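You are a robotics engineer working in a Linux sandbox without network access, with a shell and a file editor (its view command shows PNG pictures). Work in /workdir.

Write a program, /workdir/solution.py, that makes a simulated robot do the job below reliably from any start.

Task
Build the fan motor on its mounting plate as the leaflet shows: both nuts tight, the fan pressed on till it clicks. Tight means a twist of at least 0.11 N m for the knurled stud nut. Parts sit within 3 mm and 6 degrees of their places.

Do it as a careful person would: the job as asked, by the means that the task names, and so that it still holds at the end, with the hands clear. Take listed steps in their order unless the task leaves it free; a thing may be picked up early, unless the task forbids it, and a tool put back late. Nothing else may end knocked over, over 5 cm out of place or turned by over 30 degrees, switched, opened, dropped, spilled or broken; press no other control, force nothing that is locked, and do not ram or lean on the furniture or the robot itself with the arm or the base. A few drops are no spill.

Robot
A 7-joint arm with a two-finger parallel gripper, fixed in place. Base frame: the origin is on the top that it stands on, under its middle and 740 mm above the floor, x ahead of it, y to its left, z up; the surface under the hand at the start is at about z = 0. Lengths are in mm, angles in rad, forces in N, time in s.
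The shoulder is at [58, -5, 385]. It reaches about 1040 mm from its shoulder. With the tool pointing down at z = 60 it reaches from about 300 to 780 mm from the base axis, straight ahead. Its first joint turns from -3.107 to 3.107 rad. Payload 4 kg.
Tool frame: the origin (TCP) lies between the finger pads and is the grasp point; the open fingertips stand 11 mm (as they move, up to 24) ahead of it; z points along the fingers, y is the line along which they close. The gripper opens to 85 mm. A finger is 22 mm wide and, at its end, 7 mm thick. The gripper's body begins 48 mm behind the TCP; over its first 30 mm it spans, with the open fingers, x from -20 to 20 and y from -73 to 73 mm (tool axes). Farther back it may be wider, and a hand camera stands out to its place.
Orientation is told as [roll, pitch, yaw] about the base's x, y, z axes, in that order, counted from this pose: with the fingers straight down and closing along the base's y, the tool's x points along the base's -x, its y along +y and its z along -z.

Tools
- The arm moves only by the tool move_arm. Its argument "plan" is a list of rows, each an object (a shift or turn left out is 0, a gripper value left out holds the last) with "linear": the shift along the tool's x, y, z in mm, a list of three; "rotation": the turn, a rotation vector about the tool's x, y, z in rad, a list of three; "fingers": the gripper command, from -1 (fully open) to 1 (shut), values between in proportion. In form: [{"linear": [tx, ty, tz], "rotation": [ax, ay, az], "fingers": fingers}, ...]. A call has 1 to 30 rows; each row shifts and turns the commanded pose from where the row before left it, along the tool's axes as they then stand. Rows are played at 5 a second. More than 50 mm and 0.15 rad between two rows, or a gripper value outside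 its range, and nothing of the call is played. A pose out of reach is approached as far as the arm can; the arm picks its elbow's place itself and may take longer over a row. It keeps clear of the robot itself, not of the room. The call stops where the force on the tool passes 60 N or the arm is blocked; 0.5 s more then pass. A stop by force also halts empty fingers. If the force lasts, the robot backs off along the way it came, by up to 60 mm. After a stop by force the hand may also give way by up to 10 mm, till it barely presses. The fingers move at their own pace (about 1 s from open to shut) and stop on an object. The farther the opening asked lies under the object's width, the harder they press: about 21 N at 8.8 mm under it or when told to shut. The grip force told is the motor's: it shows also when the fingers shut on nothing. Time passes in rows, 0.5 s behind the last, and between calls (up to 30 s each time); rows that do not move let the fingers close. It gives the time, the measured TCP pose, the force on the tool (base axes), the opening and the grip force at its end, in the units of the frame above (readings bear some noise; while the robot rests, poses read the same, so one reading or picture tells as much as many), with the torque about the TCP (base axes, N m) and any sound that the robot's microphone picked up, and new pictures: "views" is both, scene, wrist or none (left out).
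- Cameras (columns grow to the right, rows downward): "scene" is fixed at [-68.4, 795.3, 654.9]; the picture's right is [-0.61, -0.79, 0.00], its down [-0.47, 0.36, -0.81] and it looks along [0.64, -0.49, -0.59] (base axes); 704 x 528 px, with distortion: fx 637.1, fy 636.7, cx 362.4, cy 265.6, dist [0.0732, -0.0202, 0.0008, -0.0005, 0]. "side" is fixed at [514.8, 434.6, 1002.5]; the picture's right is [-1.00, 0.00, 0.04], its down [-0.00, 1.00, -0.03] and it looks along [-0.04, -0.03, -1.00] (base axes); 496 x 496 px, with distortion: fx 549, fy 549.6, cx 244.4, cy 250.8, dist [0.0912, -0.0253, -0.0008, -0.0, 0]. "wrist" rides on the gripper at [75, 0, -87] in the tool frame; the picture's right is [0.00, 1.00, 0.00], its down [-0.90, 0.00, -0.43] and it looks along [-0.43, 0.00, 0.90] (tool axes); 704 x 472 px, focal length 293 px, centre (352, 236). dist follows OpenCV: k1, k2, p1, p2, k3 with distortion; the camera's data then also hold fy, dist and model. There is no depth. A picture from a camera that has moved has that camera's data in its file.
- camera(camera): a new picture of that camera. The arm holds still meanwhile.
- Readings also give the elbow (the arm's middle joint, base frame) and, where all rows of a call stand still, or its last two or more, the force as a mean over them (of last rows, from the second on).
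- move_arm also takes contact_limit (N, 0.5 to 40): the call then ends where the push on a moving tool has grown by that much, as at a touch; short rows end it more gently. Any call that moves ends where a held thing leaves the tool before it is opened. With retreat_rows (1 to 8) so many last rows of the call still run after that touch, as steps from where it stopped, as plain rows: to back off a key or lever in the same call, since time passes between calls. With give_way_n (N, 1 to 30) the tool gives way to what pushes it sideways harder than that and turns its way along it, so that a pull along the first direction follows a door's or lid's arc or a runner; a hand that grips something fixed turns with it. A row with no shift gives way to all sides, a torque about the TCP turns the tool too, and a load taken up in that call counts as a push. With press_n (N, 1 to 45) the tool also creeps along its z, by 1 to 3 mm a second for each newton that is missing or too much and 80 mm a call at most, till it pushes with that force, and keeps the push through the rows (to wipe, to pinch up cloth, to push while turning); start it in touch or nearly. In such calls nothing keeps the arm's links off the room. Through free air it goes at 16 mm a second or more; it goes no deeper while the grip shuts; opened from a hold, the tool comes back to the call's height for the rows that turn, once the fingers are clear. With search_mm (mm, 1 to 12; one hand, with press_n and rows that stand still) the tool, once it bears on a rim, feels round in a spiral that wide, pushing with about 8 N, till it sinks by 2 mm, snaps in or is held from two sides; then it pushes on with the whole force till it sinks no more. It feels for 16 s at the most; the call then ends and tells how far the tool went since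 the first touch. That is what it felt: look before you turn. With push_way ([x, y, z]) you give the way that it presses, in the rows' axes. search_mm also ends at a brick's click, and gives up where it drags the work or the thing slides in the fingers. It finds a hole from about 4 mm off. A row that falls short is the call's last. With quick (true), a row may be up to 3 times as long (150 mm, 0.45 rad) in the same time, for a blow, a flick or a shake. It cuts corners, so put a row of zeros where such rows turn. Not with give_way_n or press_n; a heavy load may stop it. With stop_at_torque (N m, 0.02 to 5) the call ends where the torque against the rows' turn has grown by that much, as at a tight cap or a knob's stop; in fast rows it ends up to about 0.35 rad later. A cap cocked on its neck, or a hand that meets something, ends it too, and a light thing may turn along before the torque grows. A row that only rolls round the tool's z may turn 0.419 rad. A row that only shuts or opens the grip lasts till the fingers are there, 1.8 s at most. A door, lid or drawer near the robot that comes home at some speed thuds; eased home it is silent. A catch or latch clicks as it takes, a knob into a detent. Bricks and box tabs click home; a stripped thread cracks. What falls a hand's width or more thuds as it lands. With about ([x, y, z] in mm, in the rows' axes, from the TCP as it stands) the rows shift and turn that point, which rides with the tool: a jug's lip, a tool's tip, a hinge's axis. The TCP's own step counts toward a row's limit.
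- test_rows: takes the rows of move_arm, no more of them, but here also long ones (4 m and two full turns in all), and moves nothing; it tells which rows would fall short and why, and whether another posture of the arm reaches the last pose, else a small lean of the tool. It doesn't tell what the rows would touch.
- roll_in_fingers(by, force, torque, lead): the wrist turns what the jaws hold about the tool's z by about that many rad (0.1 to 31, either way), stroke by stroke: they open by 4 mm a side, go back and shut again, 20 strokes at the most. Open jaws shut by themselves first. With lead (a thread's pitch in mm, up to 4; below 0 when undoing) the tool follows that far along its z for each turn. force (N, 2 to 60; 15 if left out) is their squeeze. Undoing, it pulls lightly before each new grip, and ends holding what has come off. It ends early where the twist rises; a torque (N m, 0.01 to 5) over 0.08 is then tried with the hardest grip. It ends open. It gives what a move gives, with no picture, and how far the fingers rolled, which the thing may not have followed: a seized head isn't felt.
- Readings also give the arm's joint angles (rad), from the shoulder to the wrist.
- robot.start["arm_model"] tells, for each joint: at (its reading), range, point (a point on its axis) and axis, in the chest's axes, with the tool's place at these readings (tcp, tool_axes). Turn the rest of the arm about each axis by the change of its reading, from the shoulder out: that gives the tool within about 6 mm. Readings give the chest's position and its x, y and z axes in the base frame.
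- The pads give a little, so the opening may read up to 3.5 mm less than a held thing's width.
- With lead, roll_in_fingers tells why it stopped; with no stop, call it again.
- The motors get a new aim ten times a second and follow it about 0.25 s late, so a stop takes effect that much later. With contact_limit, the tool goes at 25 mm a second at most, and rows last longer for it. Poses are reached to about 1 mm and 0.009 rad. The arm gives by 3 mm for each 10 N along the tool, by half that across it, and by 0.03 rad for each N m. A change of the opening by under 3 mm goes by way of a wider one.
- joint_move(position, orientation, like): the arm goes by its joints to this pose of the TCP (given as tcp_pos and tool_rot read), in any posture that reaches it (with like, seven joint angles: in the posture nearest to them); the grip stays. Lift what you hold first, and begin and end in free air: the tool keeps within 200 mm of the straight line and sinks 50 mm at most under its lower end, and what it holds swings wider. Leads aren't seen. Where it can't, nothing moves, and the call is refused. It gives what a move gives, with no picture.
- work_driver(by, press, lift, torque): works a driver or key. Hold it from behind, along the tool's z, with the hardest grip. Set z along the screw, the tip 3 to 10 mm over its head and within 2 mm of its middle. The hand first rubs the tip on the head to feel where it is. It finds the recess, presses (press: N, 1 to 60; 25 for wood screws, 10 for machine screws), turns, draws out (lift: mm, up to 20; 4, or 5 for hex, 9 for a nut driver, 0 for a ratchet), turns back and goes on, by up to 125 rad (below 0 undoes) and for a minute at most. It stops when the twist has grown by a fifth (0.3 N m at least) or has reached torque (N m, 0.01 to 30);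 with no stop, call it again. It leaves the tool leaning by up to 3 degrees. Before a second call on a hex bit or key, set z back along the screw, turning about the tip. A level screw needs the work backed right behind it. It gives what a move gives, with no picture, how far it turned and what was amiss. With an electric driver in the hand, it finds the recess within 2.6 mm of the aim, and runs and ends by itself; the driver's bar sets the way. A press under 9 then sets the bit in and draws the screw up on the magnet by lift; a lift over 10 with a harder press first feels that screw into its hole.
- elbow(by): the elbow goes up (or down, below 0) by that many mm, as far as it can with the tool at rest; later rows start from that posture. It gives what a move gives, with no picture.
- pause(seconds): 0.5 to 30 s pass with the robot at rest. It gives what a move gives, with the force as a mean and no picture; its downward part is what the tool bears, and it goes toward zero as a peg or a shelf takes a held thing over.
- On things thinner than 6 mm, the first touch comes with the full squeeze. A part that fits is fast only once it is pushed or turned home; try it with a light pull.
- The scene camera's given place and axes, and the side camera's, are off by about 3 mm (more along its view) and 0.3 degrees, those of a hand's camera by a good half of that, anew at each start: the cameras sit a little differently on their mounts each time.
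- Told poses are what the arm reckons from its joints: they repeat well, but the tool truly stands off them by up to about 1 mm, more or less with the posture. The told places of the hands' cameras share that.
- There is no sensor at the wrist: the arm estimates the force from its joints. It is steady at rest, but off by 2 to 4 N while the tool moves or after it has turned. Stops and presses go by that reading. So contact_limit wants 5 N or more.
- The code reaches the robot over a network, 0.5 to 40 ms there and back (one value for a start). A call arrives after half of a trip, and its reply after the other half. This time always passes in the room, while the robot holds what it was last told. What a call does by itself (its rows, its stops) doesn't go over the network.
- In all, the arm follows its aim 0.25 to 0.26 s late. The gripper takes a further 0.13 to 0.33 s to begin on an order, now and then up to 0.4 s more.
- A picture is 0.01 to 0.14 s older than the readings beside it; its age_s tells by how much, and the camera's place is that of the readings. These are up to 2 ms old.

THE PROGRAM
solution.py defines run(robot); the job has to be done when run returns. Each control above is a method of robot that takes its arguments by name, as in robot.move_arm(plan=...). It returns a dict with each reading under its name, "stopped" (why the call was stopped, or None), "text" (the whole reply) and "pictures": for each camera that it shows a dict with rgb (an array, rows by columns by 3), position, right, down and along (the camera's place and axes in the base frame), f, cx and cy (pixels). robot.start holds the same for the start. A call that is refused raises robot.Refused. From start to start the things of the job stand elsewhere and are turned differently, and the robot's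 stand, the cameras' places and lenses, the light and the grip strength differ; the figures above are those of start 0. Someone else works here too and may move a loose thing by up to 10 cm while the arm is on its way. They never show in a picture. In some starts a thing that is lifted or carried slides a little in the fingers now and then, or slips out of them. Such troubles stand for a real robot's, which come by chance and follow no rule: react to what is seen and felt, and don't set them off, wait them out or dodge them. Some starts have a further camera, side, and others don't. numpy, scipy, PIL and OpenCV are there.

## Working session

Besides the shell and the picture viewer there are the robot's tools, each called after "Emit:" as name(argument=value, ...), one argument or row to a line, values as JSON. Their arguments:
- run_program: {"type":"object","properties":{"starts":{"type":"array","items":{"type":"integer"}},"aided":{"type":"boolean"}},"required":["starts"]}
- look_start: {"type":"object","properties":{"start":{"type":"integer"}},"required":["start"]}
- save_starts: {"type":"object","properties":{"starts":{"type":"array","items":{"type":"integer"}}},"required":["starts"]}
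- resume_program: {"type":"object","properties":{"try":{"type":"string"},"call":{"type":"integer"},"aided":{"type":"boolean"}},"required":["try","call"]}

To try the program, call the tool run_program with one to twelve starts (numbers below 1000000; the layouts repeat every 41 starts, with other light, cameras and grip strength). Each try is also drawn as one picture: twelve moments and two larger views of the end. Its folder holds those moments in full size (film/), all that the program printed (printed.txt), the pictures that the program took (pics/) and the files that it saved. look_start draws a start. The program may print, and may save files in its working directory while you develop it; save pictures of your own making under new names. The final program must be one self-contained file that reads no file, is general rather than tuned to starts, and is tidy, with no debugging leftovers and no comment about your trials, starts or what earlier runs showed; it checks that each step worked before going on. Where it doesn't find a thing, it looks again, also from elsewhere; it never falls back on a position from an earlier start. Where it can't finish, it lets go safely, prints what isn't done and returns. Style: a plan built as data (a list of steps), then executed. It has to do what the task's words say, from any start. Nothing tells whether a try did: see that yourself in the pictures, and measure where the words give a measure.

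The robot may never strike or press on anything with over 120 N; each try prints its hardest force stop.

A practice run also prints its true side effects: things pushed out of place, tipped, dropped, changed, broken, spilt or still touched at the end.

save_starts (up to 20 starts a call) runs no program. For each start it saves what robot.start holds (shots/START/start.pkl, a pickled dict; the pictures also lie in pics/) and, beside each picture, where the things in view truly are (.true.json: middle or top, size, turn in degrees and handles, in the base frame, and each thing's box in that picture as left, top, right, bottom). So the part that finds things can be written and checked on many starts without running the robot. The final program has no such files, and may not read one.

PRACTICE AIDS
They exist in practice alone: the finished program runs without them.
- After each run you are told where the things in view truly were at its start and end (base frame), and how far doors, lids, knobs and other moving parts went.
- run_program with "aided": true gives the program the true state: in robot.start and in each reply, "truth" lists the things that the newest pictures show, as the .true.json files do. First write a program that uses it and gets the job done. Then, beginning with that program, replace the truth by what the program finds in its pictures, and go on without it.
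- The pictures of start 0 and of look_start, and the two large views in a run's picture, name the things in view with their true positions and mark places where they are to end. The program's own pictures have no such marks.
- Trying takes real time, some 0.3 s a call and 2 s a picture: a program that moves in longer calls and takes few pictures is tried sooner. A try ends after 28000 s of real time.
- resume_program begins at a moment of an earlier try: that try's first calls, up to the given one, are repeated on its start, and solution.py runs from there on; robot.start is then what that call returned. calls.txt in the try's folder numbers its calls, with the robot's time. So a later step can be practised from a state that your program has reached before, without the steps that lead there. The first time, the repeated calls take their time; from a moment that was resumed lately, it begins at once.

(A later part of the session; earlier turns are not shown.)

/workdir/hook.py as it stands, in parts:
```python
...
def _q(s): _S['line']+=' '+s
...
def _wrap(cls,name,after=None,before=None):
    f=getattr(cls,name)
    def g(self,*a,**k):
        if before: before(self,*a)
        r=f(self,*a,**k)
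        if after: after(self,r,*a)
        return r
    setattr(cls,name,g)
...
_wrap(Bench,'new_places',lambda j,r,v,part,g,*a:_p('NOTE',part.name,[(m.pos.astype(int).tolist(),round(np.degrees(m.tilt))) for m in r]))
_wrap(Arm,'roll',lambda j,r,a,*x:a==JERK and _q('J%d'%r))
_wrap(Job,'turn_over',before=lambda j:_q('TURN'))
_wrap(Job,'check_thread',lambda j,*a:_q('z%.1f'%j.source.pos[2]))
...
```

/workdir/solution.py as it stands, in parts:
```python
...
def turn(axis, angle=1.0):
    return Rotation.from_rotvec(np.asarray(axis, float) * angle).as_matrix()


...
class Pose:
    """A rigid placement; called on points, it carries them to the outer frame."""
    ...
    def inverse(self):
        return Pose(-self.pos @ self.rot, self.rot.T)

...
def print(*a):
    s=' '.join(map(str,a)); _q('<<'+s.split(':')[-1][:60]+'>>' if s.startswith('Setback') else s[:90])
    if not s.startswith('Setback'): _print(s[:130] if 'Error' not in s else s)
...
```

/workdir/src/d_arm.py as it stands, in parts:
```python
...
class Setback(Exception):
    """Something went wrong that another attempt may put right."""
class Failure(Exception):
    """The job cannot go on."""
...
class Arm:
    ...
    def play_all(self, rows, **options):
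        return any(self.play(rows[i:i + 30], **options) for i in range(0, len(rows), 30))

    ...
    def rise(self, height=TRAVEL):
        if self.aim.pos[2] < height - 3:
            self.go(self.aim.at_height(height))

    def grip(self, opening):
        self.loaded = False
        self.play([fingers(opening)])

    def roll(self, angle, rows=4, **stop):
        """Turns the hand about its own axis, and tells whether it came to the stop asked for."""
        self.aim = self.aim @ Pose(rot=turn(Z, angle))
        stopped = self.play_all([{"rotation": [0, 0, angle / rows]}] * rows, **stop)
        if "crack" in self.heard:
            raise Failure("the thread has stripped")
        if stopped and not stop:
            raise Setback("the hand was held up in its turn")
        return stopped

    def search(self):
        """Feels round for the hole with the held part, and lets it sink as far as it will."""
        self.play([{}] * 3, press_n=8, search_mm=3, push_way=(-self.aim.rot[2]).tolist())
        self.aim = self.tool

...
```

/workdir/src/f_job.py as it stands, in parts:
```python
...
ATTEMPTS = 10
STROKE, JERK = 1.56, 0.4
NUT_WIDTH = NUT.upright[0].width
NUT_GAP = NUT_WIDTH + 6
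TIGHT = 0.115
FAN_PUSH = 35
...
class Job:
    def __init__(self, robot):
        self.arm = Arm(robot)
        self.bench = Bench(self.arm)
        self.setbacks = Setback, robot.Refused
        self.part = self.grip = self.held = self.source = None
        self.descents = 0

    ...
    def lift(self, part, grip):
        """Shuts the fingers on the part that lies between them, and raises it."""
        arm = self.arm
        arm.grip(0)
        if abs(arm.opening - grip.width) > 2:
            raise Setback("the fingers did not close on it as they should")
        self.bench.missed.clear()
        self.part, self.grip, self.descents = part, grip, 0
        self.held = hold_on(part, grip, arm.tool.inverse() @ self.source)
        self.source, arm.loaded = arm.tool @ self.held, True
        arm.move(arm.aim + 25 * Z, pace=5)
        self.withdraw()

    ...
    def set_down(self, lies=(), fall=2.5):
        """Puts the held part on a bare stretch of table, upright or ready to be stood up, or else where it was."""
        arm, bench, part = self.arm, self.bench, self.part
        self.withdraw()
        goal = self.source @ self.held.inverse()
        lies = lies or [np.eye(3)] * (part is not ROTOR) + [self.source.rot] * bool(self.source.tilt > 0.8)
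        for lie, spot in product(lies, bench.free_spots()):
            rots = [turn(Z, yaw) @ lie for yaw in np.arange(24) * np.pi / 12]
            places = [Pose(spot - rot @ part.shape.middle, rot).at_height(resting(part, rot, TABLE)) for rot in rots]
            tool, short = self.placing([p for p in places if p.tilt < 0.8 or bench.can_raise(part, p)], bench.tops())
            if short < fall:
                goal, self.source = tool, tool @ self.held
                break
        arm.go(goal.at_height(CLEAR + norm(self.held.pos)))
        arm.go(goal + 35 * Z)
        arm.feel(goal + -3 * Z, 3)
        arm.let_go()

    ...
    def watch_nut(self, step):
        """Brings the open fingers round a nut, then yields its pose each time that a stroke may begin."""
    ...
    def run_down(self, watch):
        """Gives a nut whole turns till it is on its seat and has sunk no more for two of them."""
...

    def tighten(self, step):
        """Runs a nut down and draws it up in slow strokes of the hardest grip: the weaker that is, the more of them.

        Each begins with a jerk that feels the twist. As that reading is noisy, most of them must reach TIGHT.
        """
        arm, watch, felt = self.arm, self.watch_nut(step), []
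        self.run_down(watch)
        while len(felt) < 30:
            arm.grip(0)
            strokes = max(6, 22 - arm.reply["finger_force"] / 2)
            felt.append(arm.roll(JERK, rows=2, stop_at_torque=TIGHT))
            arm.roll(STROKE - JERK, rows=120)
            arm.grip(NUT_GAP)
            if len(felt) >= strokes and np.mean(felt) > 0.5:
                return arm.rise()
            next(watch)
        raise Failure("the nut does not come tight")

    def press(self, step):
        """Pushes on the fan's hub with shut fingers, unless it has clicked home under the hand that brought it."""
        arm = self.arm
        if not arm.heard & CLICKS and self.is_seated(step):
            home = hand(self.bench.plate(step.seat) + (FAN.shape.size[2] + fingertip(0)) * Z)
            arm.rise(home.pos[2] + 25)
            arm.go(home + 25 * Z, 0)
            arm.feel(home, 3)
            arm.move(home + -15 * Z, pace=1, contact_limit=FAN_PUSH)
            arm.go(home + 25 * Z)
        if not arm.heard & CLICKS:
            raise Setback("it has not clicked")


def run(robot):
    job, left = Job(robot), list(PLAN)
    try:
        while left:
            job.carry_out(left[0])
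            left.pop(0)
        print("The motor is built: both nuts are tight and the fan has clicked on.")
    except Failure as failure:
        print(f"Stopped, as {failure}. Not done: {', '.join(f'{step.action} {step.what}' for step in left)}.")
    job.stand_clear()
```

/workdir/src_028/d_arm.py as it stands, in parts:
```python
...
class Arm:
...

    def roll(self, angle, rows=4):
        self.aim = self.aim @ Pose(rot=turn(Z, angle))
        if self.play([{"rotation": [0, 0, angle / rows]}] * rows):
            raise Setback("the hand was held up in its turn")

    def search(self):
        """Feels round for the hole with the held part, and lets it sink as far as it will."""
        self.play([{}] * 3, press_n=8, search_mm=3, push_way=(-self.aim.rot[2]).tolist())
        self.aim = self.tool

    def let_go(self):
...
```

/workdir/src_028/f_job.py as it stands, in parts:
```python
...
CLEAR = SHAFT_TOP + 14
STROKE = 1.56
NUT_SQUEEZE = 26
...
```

```bash
cd /workdir && python3 - <<'E'
def sub(f,a,b):
    s=open(f).read(); assert s.count(a)==1,(f,a,s.count(a)); open(f,'w').write(s.replace(a,b))
J='src/f_job.py'
s=open(J).read()
a=s.index('    def tighten(self'); b=s.index('    def press(self')
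s=s[:a]+'''    def tighten(self, step):
        """Runs a nut down, and draws it up in slow strokes of the hardest grip.

        The twist is what the hand is relieved of as it opens. A weak grip slips before that reads TIGHT,
        but still takes the nut a little further in each stroke: the weaker it is, the more strokes it gets.
        """
        arm, watch, twists, squeezes = self.arm, self.watch_nut(step), [], []
        self.run_down(watch)
        while len(twists) < 6 or (np.mean(twists) < TIGHT and sum(squeezes) < 400):
            arm.grip(0)
            arm.roll(STROKE, rows=120)
            strained = arm.reply
            arm.grip(NUT_GAP)
            twists.append(strained["torque"][2] - arm.reply["torque"][2])
            squeezes.append(strained["finger_force"])
            next(watch)
        arm.rise()
        print(f"The twist on {step.what} reads {np.mean(twists):.2f} N m"
              + ("." if np.mean(twists) >= TIGHT else f"; the grip is too weak to confirm {TIGHT} N m."))

'''+s[b:]
open(J,'w').write(s)
sub(J,'STROKE, JERK = 1.56, 0.4','STROKE = 1.56')
sub(J,'TIGHT = 0.115','TIGHT = 0.11')
sub(J,'both nuts are tight and','both nuts are drawn up and')
sub(J,'self.part = self.grip = self.held = self.source = None','self.part = self.grip = self.held = self.source = self.taken_at = None')
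sub(J,'self.source, arm.loaded = arm.tool @ self.held, True','self.source, self.taken_at, arm.loaded = arm.tool @ self.held, arm.tool, True')
sub(J,'goal = self.source @ self.held.inverse()','goal = self.taken_at')
sub(J,'fall=10','fall=15')
A='src/d_arm.py'
s=open(A).read()
a=s.index('    def roll(self'); b=s.index('    def search(self')
s=s[:a]+'''    def roll(self, angle, rows=4):
        """Turns the hand about its own axis."""
        self.aim = self.aim @ Pose(rot=turn(Z, angle))
        stopped = self.play_all([{"rotation": [0, 0, angle / rows]}] * rows)
        if "crack" in self.heard:
            raise Failure("the thread has stripped")
        if stopped:
            raise Setback("the hand was held up in its turn")

'''+s[b:]
open(A,'w').write(s)
sub('hook.py',"_wrap(Arm,'roll',lambda j,r,a,*x:a==JERK and _q('J%d'%r))\n","")
E
./mk.sh; awk 'length>120' solution.py; cp solution.py clean_042.py
```

```text
1339 solution.py
```

Emit:
run_program(
  starts=[112,113,114,115,116,117,118,119,120,121,122,123],
)

```text
start 112: the program ran to its end; ended at 1436 s after 812 calls; force stops 0; side effects: none; picture: runs/042_start112/film.png
truly, at the start (base frame, mm): bearing bracket middle [737.0, 380.0, 19.0], turned 172.0 degrees; bearing bracket middle [634.0, 394.0, 19.0], turned 172.0 degrees; stud spacer middle [302.0, 284.0, 15.0], turned 179.0 degrees; stud spacer middle [260.0, 284.0, 15.0], turned 179.0 degrees; stud spacer middle [303.0, 331.0, 15.0], turned 179.0 degrees; stud spacer middle [261.0, 331.0, 15.0], turned 179.0 degrees; laminated motor frame middle [723.0, 291.0, 17.0], turned 172.0 degrees; field coil middle [624.0, 303.0, 24.0], turned 178.0 degrees; rotor middle [167.0, 396.0, 63.0], turned 179.0 degrees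; knurled stud nut middle [294.0, 391.0, 14.0], turned 179.0 degrees; knurled stud nut middle [242.0, 392.0, 14.0], turned 179.0 degrees; fan middle [172.0, 307.0, 21.0], turned 179.0 degrees; motor leaflet middle [455.0, 65.0, 133.0], turned 169.0 degrees; core board middle [678.0, 331.0, 8.0], turned 172.0 degrees; motor mounting plate middle [440.0, 320.0, 52.0], turned -180.0 degrees
truly, at the end (base frame, mm): bearing bracket middle [440.0, 304.0, 84.0], turned 179.0 degrees; bearing bracket middle [440.0, 304.0, 30.0], turned 180.0 degrees; stud spacer middle [469.0, 304.0, 41.0], turned 180.0 degrees; stud spacer middle [469.0, 304.0, 73.0], turned 178.0 degrees; stud spacer middle [411.0, 305.0, 73.0], turned 178.0 degrees; stud spacer middle [411.0, 305.0, 41.0], turned 180.0 degrees; laminated motor frame middle [440.0, 320.0, 57.0], turned 179.0 degrees; field coil middle [440.0, 346.0, 57.0], turned 179.0 degrees; rotor middle [440.0, 304.0, 73.0], turned 178.0 degrees; knurled stud nut middle [469.0, 304.0, 94.0], turned 119.0 degrees; knurled stud nut middle [411.0, 304.0, 94.0], turned 117.0 degrees; fan middle [438.0, 304.0, 127.0], turned 179.0 degrees; motor mounting plate middle [440.0, 320.0, 52.0], turned 180.0 degrees; motor leaflet middle [455.0, 65.0, 133.0], turned 169.0 degrees; rotor board middle [223.0, 340.0, 12.0], turned 179.0 degrees; core board middle [678.0, 331.0, 8.0], turned 172.0 degrees
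The twist on the first nut reads 0.13 N m.
The twist on the second nut reads 0.16 N m.
The motor is built: both nuts are drawn up and the fan has clicked on.

start 113: the program ran to its end; ended at 2093 s after 1004 calls; force stops 0; side effects: none; picture: runs/042_start113/film.png
truly, at the start (base frame, mm): bearing bracket middle [686.0, 386.0, 19.0], turned 175.0 degrees; bearing bracket middle [583.0, 396.0, 19.0], turned 175.0 degrees; stud spacer middle [295.0, 255.0, 15.0], turned 171.0 degrees; stud spacer middle [253.0, 261.0, 15.0], turned 171.0 degrees; stud spacer middle [302.0, 301.0, 15.0], turned 171.0 degrees; stud spacer middle [261.0, 308.0, 15.0], turned 171.0 degrees; laminated motor frame middle [676.0, 297.0, 17.0], turned 175.0 degrees; field coil middle [576.0, 305.0, 24.0], turned -179.0 degrees; rotor middle [175.0, 384.0, 63.0], turned 171.0 degrees; knurled stud nut middle [301.0, 362.0, 14.0], turned 171.0 degrees; knurled stud nut middle [250.0, 370.0, 14.0], turned 171.0 degrees; fan middle [169.0, 296.0, 21.0], turned 171.0 degrees; motor leaflet middle [456.0, 95.0, 133.0], turned 176.0 degrees
truly, at the end (base frame, mm): bearing bracket middle [440.0, 304.0, 84.0], turned 179.0 degrees; bearing bracket middle [440.0, 304.0, 30.0], turned 179.0 degrees; stud spacer middle [411.0, 305.0, 41.0], turned 170.0 degrees; stud spacer middle [411.0, 304.0, 73.0], turned 169.0 degrees; stud spacer middle [469.0, 303.0, 41.0], turned 170.0 degrees; stud spacer middle [469.0, 304.0, 73.0], turned 170.0 degrees; laminated motor frame middle [440.0, 320.0, 57.0], turned 179.0 degrees; field coil middle [441.0, 346.0, 57.0], turned 179.0 degrees; rotor middle [440.0, 304.0, 73.0], turned 170.0 degrees; knurled stud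 nut middle [469.0, 304.0, 94.0], turned 126.0 degrees; knurled stud nut middle [411.0, 304.0, 94.0], turned 122.0 degrees; fan middle [438.0, 304.0, 127.0], turned 179.0 degrees; motor mounting plate middle [440.0, 320.0, 52.0], turned 179.0 degrees; motor leaflet middle [456.0, 95.0, 133.0], turned 176.0 degrees; core board middle [629.0, 335.0, 8.0], turned 175.0 degrees; rotor board middle [224.0, 322.0, 12.0], turned 171.0 degrees
The twist on the first nut reads 0.08 N m; the grip is too weak to confirm 0.11 N m.
The twist on the second nut reads 0.06 N m; the grip is too weak to confirm 0.11 N m.
The motor is built: both nuts are drawn up and the fan has clicked on.

start 114: the program ran to its end; ended at 1465 s after 816 calls; force stops 0; side effects: none; picture: runs/042_start114/film.png
truly, at the start (base frame, mm): bearing bracket middle [696.0, 395.0, 19.0], turned 179.0 degrees; bearing bracket middle [592.0, 396.0, 19.0], turned 179.0 degrees; stud spacer middle [312.0, 290.0, 15.0], turned -170.0 degrees; stud spacer middle [270.0, 283.0, 15.0], turned -170.0 degrees; stud spacer middle [304.0, 336.0, 15.0], turned -170.0 degrees; stud spacer middle [262.0, 329.0, 15.0], turned -170.0 degrees; laminated motor frame middle [693.0, 305.0, 17.0], turned 179.0 degrees; field coil middle [593.0, 305.0, 24.0], turned -175.0 degrees; rotor middle [157.0, 374.0, 63.0], turned -170.0 degrees; knurled stud nut middle [284.0, 393.0, 14.0], turned -170.0 degrees; knurled stud nut middle [233.0, 385.0, 14.0], turned -170.0 degrees; fan middle [180.0, 289.0, 21.0], turned -170.0 degrees; motor leaflet middle [430.0, 99.0, 133.0], turned -180.0 degrees; motor mounting plate middle [440.0, 320.0, 52.0], turned 180.0 degrees; core board middle [644.0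, 339.0, 8.0], turned 179.0 degrees
truly, at the end (base frame, mm): bearing bracket middle [440.0, 304.0, 84.0], turned 179.0 degrees; bearing bracket middle [440.0, 304.0, 30.0], turned 179.0 degrees; stud spacer middle [469.0, 304.0, 41.0], turned -171.0 degrees; stud spacer middle [469.0, 304.0, 73.0], turned -171.0 degrees; stud spacer middle [411.0, 304.0, 41.0], turned -171.0 degrees; stud spacer middle [411.0, 304.0, 73.0], turned -171.0 degrees; laminated motor frame middle [440.0, 320.0, 57.0], turned 179.0 degrees; field coil middle [440.0, 346.0, 57.0], turned 179.0 degrees; rotor middle [440.0, 304.0, 73.0], turned -171.0 degrees; knurled stud nut middle [469.0, 304.0, 94.0], turned 140.0 degrees; knurled stud nut middle [411.0, 304.0, 94.0], turned 135.0 degrees; fan middle [438.0, 304.0, 127.0], turned 179.0 degrees; motor mounting plate middle [440.0, 320.0, 52.0], turned 180.0 degrees; motor leaflet middle [430.0, 99.0, 133.0], turned -180.0 degrees; core board middle [644.0, 339.0, 8.0], turned 179.0 degrees; rotor board middle [224.0, 331.0, 12.0], turned -170.0 degrees
The twist on the first nut reads 0.11 N m.
The twist on the second nut reads 0.12 N m.
The motor is built: both nuts are drawn up and the fan has clicked on.

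start 115: the program ran to its end; ended at 2196 s after 1024 calls; force stops 0; side effects: none; picture: runs/042_start115/film.png
truly, at the start (base frame, mm): bearing bracket middle [698.0, 351.0, 19.0], turned 173.0 degrees; bearing bracket middle [595.0, 364.0, 19.0], turned 173.0 degrees; stud spacer middle [306.0, 296.0, 15.0], turned -174.0 degrees; stud spacer middle [264.0, 292.0, 15.0], turned -174.0 degrees; stud spacer middle [301.0, 343.0, 15.0], turned -174.0 degrees; stud spacer middle [259.0, 338.0, 15.0], turned -174.0 degrees; laminated motor frame middle [685.0, 262.0, 17.0], turned 173.0 degrees; field coil middle [586.0, 273.0, 24.0], turned 179.0 degrees; rotor middle [157.0, 389.0, 63.0], turned -174.0 degrees; knurled stud nut middle [285.0, 401.0, 14.0], turned -174.0 degrees; knurled stud nut middle [233.0, 396.0, 14.0], turned -174.0 degrees; fan middle [174.0, 303.0, 21.0], turned -174.0 degrees; rotor board middle [221.0, 342.0, 12.0], turned -174.0 degrees
truly, at the end (base frame, mm): bearing bracket middle [440.0, 304.0, 84.0], turned 179.0 degrees; bearing bracket middle [440.0, 304.0, 30.0], turned 179.0 degrees; stud spacer middle [469.0, 304.0, 41.0], turned -175.0 degrees; stud spacer middle [469.0, 304.0, 73.0], turned -173.0 degrees; stud spacer middle [411.0, 304.0, 41.0], turned -174.0 degrees; stud spacer middle [411.0, 305.0, 73.0], turned -175.0 degrees; laminated motor frame middle [441.0, 320.0, 57.0], turned 179.0 degrees; field coil middle [441.0, 346.0, 57.0], turned 179.0 degrees; rotor middle [440.0, 304.0, 73.0], turned -174.0 degrees; knurled stud nut middle [469.0, 304.0, 94.0], turned 141.0 degrees; knurled stud nut middle [411.0, 304.0, 94.0], turned 137.0 degrees; fan middle [438.0, 304.0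, 127.0], turned 179.0 degrees; motor mounting plate middle [440.0, 320.0, 52.0], turned 179.0 degrees; motor leaflet middle [449.0, 86.0, 133.0], turned 179.0 degrees; core board middle [639.0, 302.0, 8.0], turned 173.0 degrees; rotor board middle [221.0, 342.0, 12.0], turned -174.0 degrees
The twist on the first nut reads 0.07 N m; the grip is too weak to confirm 0.11 N m.
The twist on the second nut reads 0.07 N m; the grip is too weak to confirm 0.11 N m.
The motor is built: both nuts are drawn up and the fan has clicked on.

start 116: the program ran to its end; ended at 1683 s after 896 calls; force stops 0; side effects: none; picture: runs/042_start116/film.png
truly, at the start (base frame, mm): bearing bracket middle [692.0, 362.0, 19.0], turned 172.0 degrees; bearing bracket middle [589.0, 376.0, 19.0], turned 172.0 degrees; stud spacer middle [304.0, 302.0, 15.0], turned -174.0 degrees; stud spacer middle [262.0, 297.0, 15.0], turned -174.0 degrees; stud spacer middle [299.0, 348.0, 15.0], turned -174.0 degrees; stud spacer middle [257.0, 344.0, 15.0], turned -174.0 degrees; laminated motor frame middle [677.0, 273.0, 17.0], turned 172.0 degrees; field coil middle [578.0, 286.0, 24.0], turned 178.0 degrees; rotor middle [156.0, 396.0, 63.0], turned -174.0 degrees; knurled stud nut middle [283.0, 407.0, 14.0], turned -174.0 degrees; knurled stud nut middle [232.0, 402.0, 14.0], turned -174.0 degrees; fan middle [172.0, 310.0, 21.0], turned -174.0 degrees; rotor board middle [219.0, 348.0, 12.0], turned -174.0 degrees; motor mounting plate middle [440.0, 320.0, 52.0], turned 180.0 degrees
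truly, at the end (base frame, mm): bearing bracket middle [440.0, 304.0, 84.0], turned 179.0 degrees; bearing bracket middle [440.0, 304.0, 30.0], turned 179.0 degrees; stud spacer middle [469.0, 304.0, 41.0], turned -175.0 degrees; stud spacer middle [469.0, 304.0, 73.0], turned -175.0 degrees; stud spacer middle [411.0, 305.0, 41.0], turned -175.0 degrees; stud spacer middle [411.0, 305.0, 73.0], turned -175.0 degrees; laminated motor frame middle [440.0, 320.0, 57.0], turned 179.0 degrees; field coil middle [441.0, 346.0, 57.0], turned 179.0 degrees; rotor middle [440.0, 305.0, 73.0], turned -175.0 degrees; knurled stud nut middle [469.0, 304.0, 94.0], turned -156.0 degrees; knurled stud nut middle [411.0, 304.0, 94.0], turned 133.0 degrees; fan middle [438.0, 305.0, 127.0], turned 179.0 degrees; motor mounting plate middle [440.0, 320.0, 52.0], turned 179.0 degrees; motor leaflet middle [431.0, 85.0, 133.0], turned 179.0 degrees; core board middle [632.0, 314.0, 8.0], turned 172.0 degrees; rotor board middle [219.0, 348.0, 12.0], turned -174.0 degrees
Setback with the first nut: it slipped out of the fingers.
The twist on the first nut reads 0.11 N m.
The twist on the second nut reads 0.12 N m.
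The motor is built: both nuts are drawn up and the fan has clicked on.

start 117: the program ran to its end; ended at 1428 s after 819 calls; force stops 0; side effects: none; picture: runs/042_start117/film.png
truly, at the start (base frame, mm): bearing bracket middle [729.0, 371.0, 19.0], turned -174.0 degrees; bearing bracket middle [626.0, 360.0, 19.0], turned -174.0 degrees; stud spacer middle [358.0, 303.0, 15.0], turned -173.0 degrees; stud spacer middle [317.0, 298.0, 15.0], turned -173.0 degrees; stud spacer middle [352.0, 349.0, 15.0], turned -173.0 degrees; stud spacer middle [311.0, 344.0, 15.0], turned -173.0 degrees; laminated motor frame middle [737.0, 282.0, 17.0], turned -174.0 degrees; field coil middle [638.0, 270.0, 24.0], turned -168.0 degrees; rotor middle [208.0, 394.0, 63.0], turned -173.0 degrees; knurled stud nut middle [335.0, 408.0, 14.0], turned -173.0 degrees; knurled stud nut middle [283.0, 401.0, 14.0], turned -173.0 degrees; fan middle [226.0, 307.0, 21.0], turned -173.0 degrees; motor leaflet middle [462.0, 76.0, 133.0], turned 178.0 degrees; motor mounting plate middle [490.0, 320.0, 52.0], turned 180.0 degrees; core board middle [684.0, 310.0, 8.0], turned -174.0 degrees; rotor board middle [272.0, 347.0, 12.0], turned -173.0 degrees
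truly, at the end (base frame, mm): bearing bracket middle [489.0, 304.0, 84.0], turned -1.0 degrees; bearing bracket middle [489.0, 304.0, 30.0], turned 179.0 degrees; stud spacer middle [518.0, 304.0, 41.0], turned -173.0 degrees; stud spacer middle [518.0, 303.0, 73.0], turned -174.0 degrees; stud spacer middle [460.0, 305.0, 41.0], turned -174.0 degrees; stud spacer middle [460.0, 305.0, 73.0], turned -173.0 degrees; laminated motor frame middle [489.0, 320.0, 57.0], turned 179.0 degrees; field coil middle [490.0, 346.0, 57.0], turned 179.0 degrees; rotor middle [489.0, 304.0, 73.0], turned -173.0 degrees; knurled stud nut middle [518.0, 304.0, 94.0], turned 147.0 degrees; knurled stud nut middle [460.0, 305.0, 94.0], turned 145.0 degrees; fan middle [487.0, 304.0, 127.0], turned 179.0 degrees; motor mounting plate middle [489.0, 320.0, 52.0], turned 179.0 degrees; motor leaflet middle [462.0, 76.0, 133.0], turned 178.0 degrees; core board middle [684.0, 310.0, 8.0], turned -174.0 degrees; rotor board middle [272.0, 347.0, 12.0], turned -173.0 degrees
Setback with the upper bracket: it slipped out of the fingers.
The twist on the first nut reads 0.16 N m.
The twist on the second nut reads 0.13 N m.
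The motor is built: both nuts are drawn up and the fan has clicked on.

start 118: the program ran to its end; ended at 1861 s after 926 calls; force stops 0; side effects: none; picture: runs/042_start118/film.png
truly, at the start (base frame, mm): bearing bracket middle [707.0, 384.0, 19.0], turned -177.0 degrees; bearing bracket middle [603.0, 379.0, 19.0], turned -177.0 degrees; stud spacer middle [290.0, 276.0, 15.0], turned 172.0 degrees; stud spacer middle [249.0, 282.0, 15.0], turned 172.0 degrees; stud spacer middle [297.0, 323.0, 15.0], turned 172.0 degrees; stud spacer middle [255.0, 329.0, 15.0], turned 172.0 degrees; laminated motor frame middle [709.0, 294.0, 17.0], turned -177.0 degrees; field coil middle [609.0, 288.0, 24.0], turned -171.0 degrees; rotor middle [169.0, 403.0, 63.0], turned 172.0 degrees; knurled stud nut middle [295.0, 384.0, 14.0], turned 172.0 degrees; knurled stud nut middle [244.0, 391.0, 14.0], turned 172.0 degrees; fan middle [164.0, 315.0, 21.0], turned 172.0 degrees; motor leaflet middle [457.0, 52.0, 133.0], turned 175.0 degrees; motor mounting plate middle [440.0, 320.0, 52.0], turned -180.0 degrees; core board middle [658.0, 326.0, 8.0], turned -177.0 degrees; rotor board middle [219.0, 342.0, 12.0], turned 172.0 degrees
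truly, at the end (base frame, mm): bearing bracket middle [440.0, 305.0, 84.0], turned 179.0 degrees; bearing bracket middle [440.0, 304.0, 30.0], turned 179.0 degrees; stud spacer middle [411.0, 304.0, 41.0], turned 171.0 degrees; stud spacer middle [411.0, 305.0, 73.0], turned 171.0 degrees; stud spacer middle [468.0, 303.0, 41.0], turned 171.0 degrees; stud spacer middle [469.0, 304.0, 73.0], turned 171.0 degrees; laminated motor frame middle [440.0, 320.0, 57.0], turned 179.0 degrees; field coil middle [441.0, 346.0, 57.0], turned 179.0 degrees; rotor middle [440.0, 304.0, 73.0], turned 171.0 degrees; knurled stud nut middle [469.0, 304.0, 94.0], turned 124.0 degrees; knurled stud nut middle [411.0, 305.0, 94.0], turned 121.0 degrees; fan middle [438.0, 305.0, 127.0], turned 179.0 degrees; motor mounting plate middle [440.0, 320.0, 52.0], turned 179.0 degrees; motor leaflet middle [457.0, 52.0, 133.0], turned 175.0 degrees; core board middle [658.0, 326.0, 8.0], turned -177.0 degrees; rotor board middle [219.0, 342.0, 12.0], turned 172.0 degrees
The twist on the first nut reads 0.07 N m; the grip is too weak to confirm 0.11 N m.
The twist on the second nut reads 0.08 N m; the grip is too weak to confirm 0.11 N m.
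The motor is built: both nuts are drawn up and the fan has clicked on.

start 119: the program ran to its end; ended at 1438 s after 807 calls; force stops 0; side effects: none; picture: runs/042_start119/film.png
truly, at the start (base frame, mm): bearing bracket middle [700.0, 382.0, 19.0], turned -179.0 degrees; bearing bracket middle [596.0, 381.0, 19.0], turned -179.0 degrees; stud spacer middle [328.0, 257.0, 15.0], turned -178.0 degrees; stud spacer middle [286.0, 256.0, 15.0], turned -178.0 degrees; stud spacer middle [327.0, 304.0, 15.0], turned -178.0 degrees; stud spacer middle [285.0, 303.0, 15.0], turned -178.0 degrees; laminated motor frame middle [699.0, 292.0, 17.0], turned -179.0 degrees; field coil middle [599.0, 290.0, 24.0], turned -173.0 degrees; rotor middle [187.0, 362.0, 63.0], turned -178.0 degrees; knurled stud nut middle [315.0, 364.0, 14.0], turned -178.0 degrees; knurled stud nut middle [263.0, 362.0, 14.0], turned -178.0 degrees; fan middle [198.0, 274.0, 21.0], turned -178.0 degrees; rotor board middle [247.0, 310.0, 12.0], turned -178.0 degrees; motor mounting plate middle [440.0, 320.0, 52.0], turned 180.0 degrees
truly, at the end (base frame, mm): bearing bracket middle [440.0, 304.0, 84.0], turned 179.0 degrees; bearing bracket middle [440.0, 304.0, 30.0], turned 179.0 degrees; stud spacer middle [411.0, 304.0, 41.0], turned 179.0 degrees; stud spacer middle [411.0, 304.0, 73.0], turned -180.0 degrees; stud spacer middle [469.0, 303.0, 41.0], turned -180.0 degrees; stud spacer middle [469.0, 303.0, 73.0], turned -179.0 degrees; laminated motor frame middle [440.0, 320.0, 57.0], turned 179.0 degrees; field coil middle [441.0, 345.0, 57.0], turned 179.0 degrees; rotor middle [440.0, 304.0, 73.0], turned -179.0 degrees; knurled stud nut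 middle [469.0, 303.0, 94.0], turned 133.0 degrees; knurled stud nut middle [411.0, 304.0, 94.0], turned 129.0 degrees; fan middle [438.0, 304.0, 127.0], turned 179.0 degrees; motor mounting plate middle [440.0, 319.0, 52.0], turned 179.0 degrees; motor leaflet middle [466.0, 65.0, 133.0], turned 174.0 degrees; rotor board middle [247.0, 310.0, 12.0], turned -178.0 degrees; core board middle [648.0, 326.0, 8.0], turned -179.0 degrees
The twist on the first nut reads 0.14 N m.
The twist on the second nut reads 0.13 N m.
The motor is built: both nuts are drawn up and the fan has clicked on.

start 120: the program ran to its end; ended at 1399 s after 802 calls; force stops 0; side effects: none; picture: runs/042_start120/film.png
truly, at the start (base frame, mm): bearing bracket middle [707.0, 381.0, 19.0], turned -166.0 degrees; bearing bracket middle [606.0, 357.0, 19.0], turned -166.0 degrees; stud spacer middle [306.0, 274.0, 15.0], turned -178.0 degrees; stud spacer middle [264.0, 273.0, 15.0], turned -178.0 degrees; stud spacer middle [304.0, 321.0, 15.0], turned -178.0 degrees; stud spacer middle [262.0, 320.0, 15.0], turned -178.0 degrees; laminated motor frame middle [727.0, 293.0, 17.0], turned -166.0 degrees; field coil middle [630.0, 269.0, 24.0], turned -160.0 degrees; rotor middle [164.0, 378.0, 63.0], turned -178.0 degrees; knurled stud nut middle [292.0, 381.0, 14.0], turned -178.0 degrees; knurled stud nut middle [240.0, 379.0, 14.0], turned -178.0 degrees; fan middle [175.0, 290.0, 21.0], turned -178.0 degrees; rotor board middle [224.0, 326.0, 12.0], turned -178.0 degrees; motor mounting plate middle [440.0, 320.0, 52.0], turned 180.0 degrees
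truly, at the end (base frame, mm): bearing bracket middle [440.0, 304.0, 84.0], turned 179.0 degrees; bearing bracket middle [440.0, 304.0, 30.0], turned 180.0 degrees; stud spacer middle [411.0, 304.0, 41.0], turned -179.0 degrees; stud spacer middle [411.0, 305.0, 73.0], turned -178.0 degrees; stud spacer middle [469.0, 304.0, 41.0], turned 180.0 degrees; stud spacer middle [469.0, 304.0, 73.0], turned -179.0 degrees; laminated motor frame middle [440.0, 320.0, 57.0], turned 179.0 degrees; field coil middle [441.0, 346.0, 57.0], turned 179.0 degrees; rotor middle [440.0, 304.0, 73.0], turned -178.0 degrees; knurled stud nut middle [469.0, 304.0, 94.0], turned 134.0 degrees; knurled stud nut middle [411.0, 304.0, 94.0], turned 133.0 degrees; fan middle [438.0, 304.0, 127.0], turned 179.0 degrees; motor mounting plate middle [440.0, 320.0, 52.0], turned 180.0 degrees; motor leaflet middle [460.0, 64.0, 133.0], turned -174.0 degrees; rotor board middle [224.0, 326.0, 12.0], turned -178.0 degrees; core board middle [670.0, 315.0, 8.0], turned -166.0 degrees
The twist on the first nut reads 0.12 N m.
The twist on the second nut reads 0.14 N m.
The motor is built: both nuts are drawn up and the fan has clicked on.

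start 121: the program ran to its end; ended at 2285 s after 1060 calls; force stops 0; side effects: none; picture: runs/042_start121/film.png
truly, at the start (base frame, mm): bearing bracket middle [742.0, 380.0, 19.0], turned 169.0 degrees; bearing bracket middle [640.0, 400.0, 19.0], turned 169.0 degrees; stud spacer middle [335.0, 278.0, 15.0], turned -171.0 degrees; stud spacer middle [294.0, 272.0, 15.0], turned -171.0 degrees; stud spacer middle [328.0, 325.0, 15.0], turned -171.0 degrees; stud spacer middle [286.0, 318.0, 15.0], turned -171.0 degrees; laminated motor frame middle [722.0, 292.0, 17.0], turned 169.0 degrees; field coil middle [624.0, 311.0, 24.0], turned 175.0 degrees; rotor middle [182.0, 364.0, 63.0], turned -171.0 degrees; knurled stud nut middle [308.0, 382.0, 14.0], turned -171.0 degrees; knurled stud nut middle [257.0, 374.0, 14.0], turned -171.0 degrees; fan middle [203.0, 278.0, 21.0], turned -171.0 degrees; rotor board middle [247.0, 320.0, 12.0], turned -171.0 degrees; motor mounting plate middle [440.0, 320.0, 52.0], turned 180.0 degrees
truly, at the end (base frame, mm): bearing bracket middle [440.0, 304.0, 84.0], turned 179.0 degrees; bearing bracket middle [440.0, 304.0, 30.0], turned 179.0 degrees; stud spacer middle [469.0, 304.0, 41.0], turned -173.0 degrees; stud spacer middle [469.0, 304.0, 73.0], turned -172.0 degrees; stud spacer middle [411.0, 305.0, 41.0], turned -172.0 degrees; stud spacer middle [411.0, 304.0, 73.0], turned -172.0 degrees; laminated motor frame middle [440.0, 320.0, 57.0], turned 179.0 degrees; field coil middle [441.0, 346.0, 57.0], turned 179.0 degrees; rotor middle [440.0, 304.0, 73.0], turned -171.0 degrees; knurled stud nut middle [469.0, 304.0, 94.0], turned 151.0 degrees; knurled stud nut middle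 [411.0, 304.0, 94.0], turned 148.0 degrees; fan middle [438.0, 304.0, 127.0], turned 179.0 degrees; motor mounting plate middle [440.0, 320.0, 52.0], turned 179.0 degrees; motor leaflet middle [440.0, 89.0, 133.0], turned 179.0 degrees; rotor board middle [247.0, 320.0, 12.0], turned -171.0 degrees; core board middle [680.0, 335.0, 8.0], turned 169.0 degrees
The twist on the first nut reads 0.06 N m; the grip is too weak to confirm 0.11 N m.
The twist on the second nut reads 0.07 N m; the grip is too weak to confirm 0.11 N m.
The motor is built: both nuts are drawn up and the fan has clicked on.

start 122: the program ran to its end; ended at 1607 s after 836 calls; force stops 0; side effects: none; picture: runs/042_start122/film.png
truly, at the start (base frame, mm): bearing bracket middle [749.0, 368.0, 19.0], turned 160.0 degrees; bearing bracket middle [651.0, 404.0, 19.0], turned 160.0 degrees; stud spacer middle [310.0, 306.0, 15.0], turned -168.0 degrees; stud spacer middle [269.0, 298.0, 15.0], turned -168.0 degrees; stud spacer middle [300.0, 352.0, 15.0], turned -168.0 degrees; stud spacer middle [259.0, 344.0, 15.0], turned -168.0 degrees; laminated motor frame middle [716.0, 284.0, 17.0], turned 160.0 degrees; field coil middle [622.0, 318.0, 24.0], turned 166.0 degrees; rotor middle [152.0, 384.0, 63.0], turned -168.0 degrees; knurled stud nut middle [278.0, 409.0, 14.0], turned -168.0 degrees; knurled stud nut middle [227.0, 398.0, 14.0], turned -168.0 degrees; fan middle [178.0, 300.0, 21.0], turned -168.0 degrees; rotor board middle [220.0, 343.0, 12.0], turned -168.0 degrees; motor mounting plate middle [440.0, 320.0, 52.0], turned 180.0 degrees
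truly, at the end (base frame, mm): bearing bracket middle [440.0, 304.0, 84.0], turned 179.0 degrees; bearing bracket middle [440.0, 305.0, 30.0], turned 179.0 degrees; stud spacer middle [469.0, 304.0, 41.0], turned -169.0 degrees; stud spacer middle [469.0, 304.0, 73.0], turned -169.0 degrees; stud spacer middle [411.0, 305.0, 41.0], turned -169.0 degrees; stud spacer middle [411.0, 305.0, 73.0], turned -169.0 degrees; laminated motor frame middle [440.0, 320.0, 57.0], turned 179.0 degrees; field coil middle [441.0, 346.0, 57.0], turned 179.0 degrees; rotor middle [440.0, 305.0, 73.0], turned -169.0 degrees; knurled stud nut middle [469.0, 304.0, 94.0], turned 141.0 degrees; knurled stud nut middle [411.0, 304.0, 94.0], turned 149.0 degrees; fan middle [438.0, 305.0, 127.0], turned 179.0 degrees; motor mounting plate middle [440.0, 320.0, 52.0], turned 180.0 degrees; motor leaflet middle [436.0, 78.0, 133.0], turned -179.0 degrees; rotor board middle [220.0, 344.0, 12.0], turned -168.0 degrees; core board middle [681.0, 333.0, 8.0], turned 160.0 degrees
The twist on the first nut reads 0.08 N m; the grip is too weak to confirm 0.11 N m.
The twist on the second nut reads 0.15 N m.
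The motor is built: both nuts are drawn up and the fan has clicked on.

start 123: the program ran to its end; ended at 1597 s after 854 calls; force stops 0; side effects: none; picture: runs/042_start123/film.png
truly, at the start (base frame, mm): bearing bracket middle [712.0, 361.0, 19.0], turned 162.0 degrees; bearing bracket middle [613.0, 393.0, 19.0], turned 162.0 degrees; stud spacer middle [305.0, 256.0, 15.0], turned 164.0 degrees; stud spacer middle [265.0, 267.0, 15.0], turned 164.0 degrees; stud spacer middle [318.0, 301.0, 15.0], turned 164.0 degrees; stud spacer middle [278.0, 312.0, 15.0], turned 164.0 degrees; laminated motor frame middle [683.0, 276.0, 17.0], turned 162.0 degrees; field coil middle [587.0, 306.0, 24.0], turned 168.0 degrees; rotor middle [203.0, 398.0, 63.0], turned 164.0 degrees; knurled stud nut middle [325.0, 361.0, 14.0], turned 164.0 degrees; knurled stud nut middle [275.0, 376.0, 14.0], turned 164.0 degrees; fan middle [186.0, 312.0, 21.0], turned 164.0 degrees; motor leaflet middle [444.0, 63.0, 133.0], turned -178.0 degrees; motor mounting plate middle [440.0, 320.0, 52.0], turned 180.0 degrees; core board middle [646.0, 324.0, 8.0], turned 162.0 degrees
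truly, at the end (base frame, mm): bearing bracket middle [440.0, 304.0, 84.0], turned 179.0 degrees; bearing bracket middle [440.0, 304.0, 30.0], turned 179.0 degrees; stud spacer middle [410.0, 304.0, 41.0], turned 164.0 degrees; stud spacer middle [411.0, 305.0, 73.0], turned 165.0 degrees; stud spacer middle [468.0, 303.0, 41.0], turned 164.0 degrees; stud spacer middle [469.0, 304.0, 73.0], turned 163.0 degrees; laminated motor frame middle [440.0, 320.0, 57.0], turned 179.0 degrees; field coil middle [441.0, 346.0, 57.0], turned 179.0 degrees; rotor middle [440.0, 304.0, 73.0], turned 164.0 degrees; knurled stud nut middle [469.0, 304.0, 94.0], turned 110.0 degrees; knurled stud nut middle [411.0, 304.0, 94.0], turned 98.0 degrees; fan middle [438.0, 304.0, 127.0], turned 179.0 degrees; motor mounting plate middle [440.0, 320.0, 52.0], turned 179.0 degrees; motor leaflet middle [444.0, 63.0, 133.0], turned -178.0 degrees; rotor board middle [244.0, 331.0, 12.0], turned 164.0 degrees; core board middle [646.0, 324.0, 8.0], turned 162.0 degrees
The twist on the first nut reads 0.12 N m.
The twist on the second nut reads 0.12 N m.
The motor is built: both nuts are drawn up and the fan has clicked on.
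```

View /workdir/runs/042_start117/film.png

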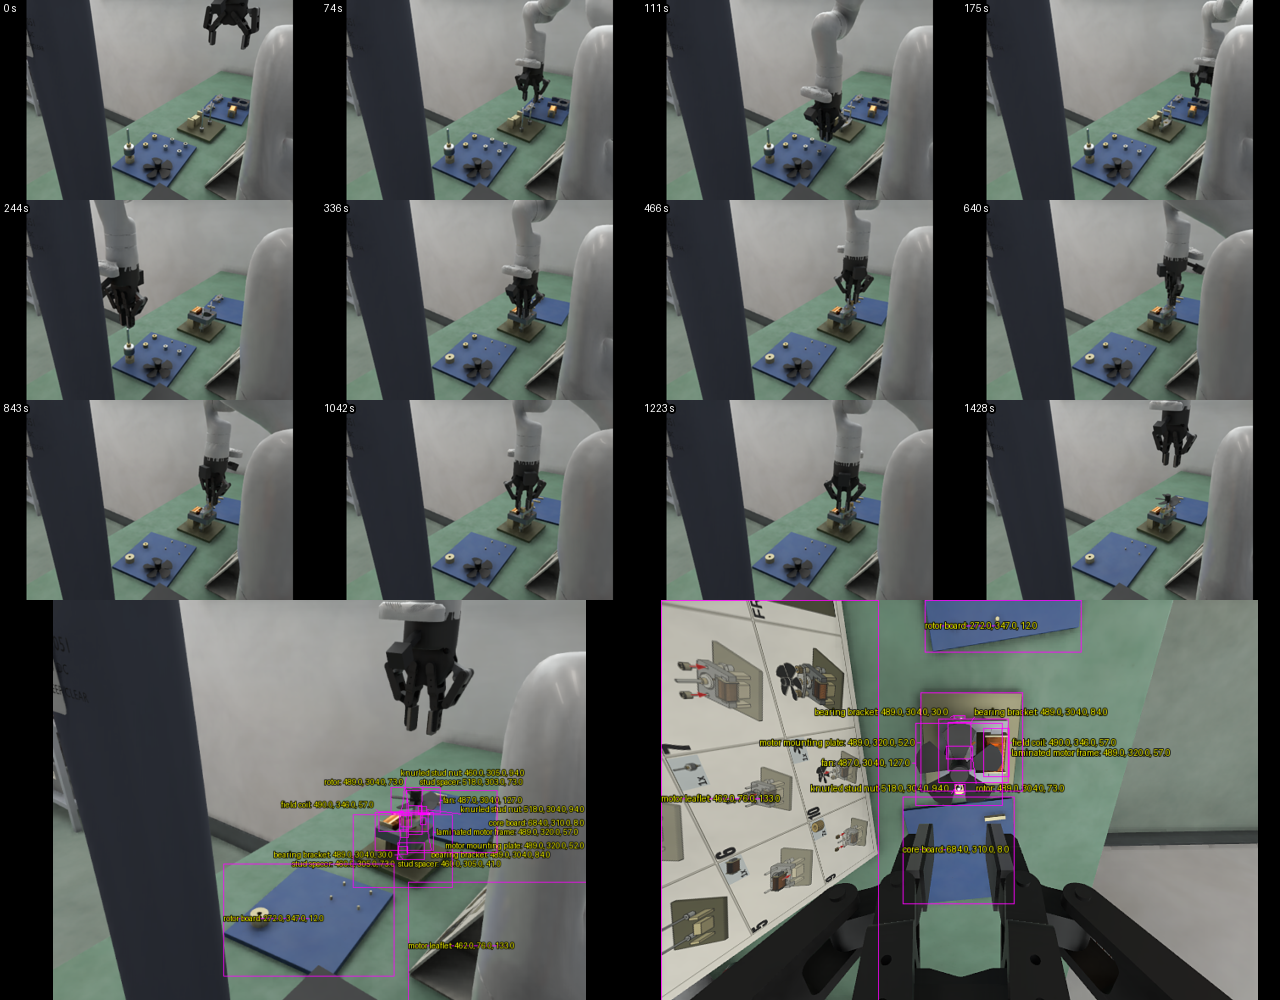

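```bash
cd /workdir && cp -r src src_042; ls runs/042_start117/pics | wc -l; ls runs/042_start117/pics | sed -n 55,90p | tr '\n' ' '; ls runs/042_start117/film; grep -n -i "squeeze" src_028/*.py; cat mont.py
```

```text
234
207_wrist.json 207_wrist.png 211_wrist.json 211_wrist.png 222_wrist.json 222_wrist.png 235_wrist.json 235_wrist.png 239_wrist.json 239_wrist.png 250_wrist.json 250_wrist.png 264_wrist.json 264_wrist.png 268_wrist.json 268_wrist.png 281_wrist.json 281_wrist.png 283_wrist.json 283_wrist.png 285_wrist.json 285_wrist.png 289_wrist.json 289_wrist.png 300_wrist.json 300_wrist.png 315_wrist.json 315_wrist.png 319_wrist.json 319_wrist.png 330_wrist.json 330_wrist.png 344_wrist.json 344_wrist.png 347_wrist.json 347_wrist.png 00_0s.png
01_74s.png
02_111s.png
03_175s.png
04_244s.png
05_336s.png
06_466s.png
07_640s.png
08_843s.png
09_1042s.png
10_1223s.png
11_1428s.png
src_028/f_job.py:6:NUT_SQUEEZE = 26
src_028/f_job.py:223:                pinch = min(pinch * np.sqrt(NUT_SQUEEZE / max(arm.reply["finger_force"], 10)), width)
import sys,cv2,numpy as np
def mont(files,out,cols=3,w=None):
    ims=[cv2.imread(f) if isinstance(f,str) else f for f in files]
    if w: ims=[cv2.resize(i,(w,int(i.shape[0]*w/i.shape[1])),interpolation=cv2.INTER_AREA if w<i.shape[1] else cv2.INTER_CUBIC) for i in ims]
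    H=max(i.shape[0] for i in ims);W=max(i.shape[1] for i in ims)
    rows=(len(ims)+cols-1)//cols
    M=np.zeros((rows*H,cols*W,3),np.uint8)
    for k,i in enumerate(ims):
        M[k//cols*H:k//cols*H+i.shape[0],k%cols*W:k%cols*W+i.shape[1]]=i
    cv2.imwrite(out,M)
if __name__=='__main__':
    mont(sys.argv[4:],sys.argv[1],int(sys.argv[2]),int(sys.argv[3]) or None)
```

```bash
cd /workdir && python3 mont.py v/m.png 3 0 runs/042_start117/pics/{268,281,283,285,289,300}_wrist.png; sed -n 205,235p src_028/f_job.py
```

```text
        if not bench.track_plate(arm.look(astride(bench.plate @ nut, -1).at_height(TRAVEL), width + 6)):
            bench.find_plate()
            raise Setback("the plate had to be found again")
        nut, heights, pinch = bench.plate @ nut, [], 8
        if arm.feel(astride(nut, -1), 5):
            raise Setback("the fingers met something beside it")
        while len(heights) < 14:
            views = [arm.look(astride(nut, side)) for side in (-1, 1)]
            score, nut = best(fit(views, NUT.shape, nut + lift * Z, [2, 2, 2, 0, 0, 0], [(PLATE.shape, bench.plate)])
                              for lift in (1, -0.5, -2, -3.5))
            if score < 0.35:
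                raise Setback("it is not to be seen on its stud")
            heights.append(nut.pos[2] - bench.plate(step.seat)[2])
            home = len(heights) > 2 and heights[-3] - heights[-1] < 0.6 and heights[-1] < 2
            for stroke in range(4):
                if stroke:
                    arm.roll(-STROKE)
                arm.grip(width - pinch)
                pinch = min(pinch * np.sqrt(NUT_SQUEEZE / max(arm.reply["finger_force"], 10)), width)
                arm.roll(STROKE, rows=28 if home else 4)
                arm.grip(width + 6)
            if "crack" in arm.heard:
                raise Failure("the thread has stripped")
            if home:
                return arm.rise()
        raise Failure("the nut does not come tight")

    def press(self, step):
        """Pushes on the fan's hub with shut fingers, unless it has clicked home under the hand that brought it."""
        arm = self.arm
        if not arm.heard & CLICKS and self.is_seated(step):
```

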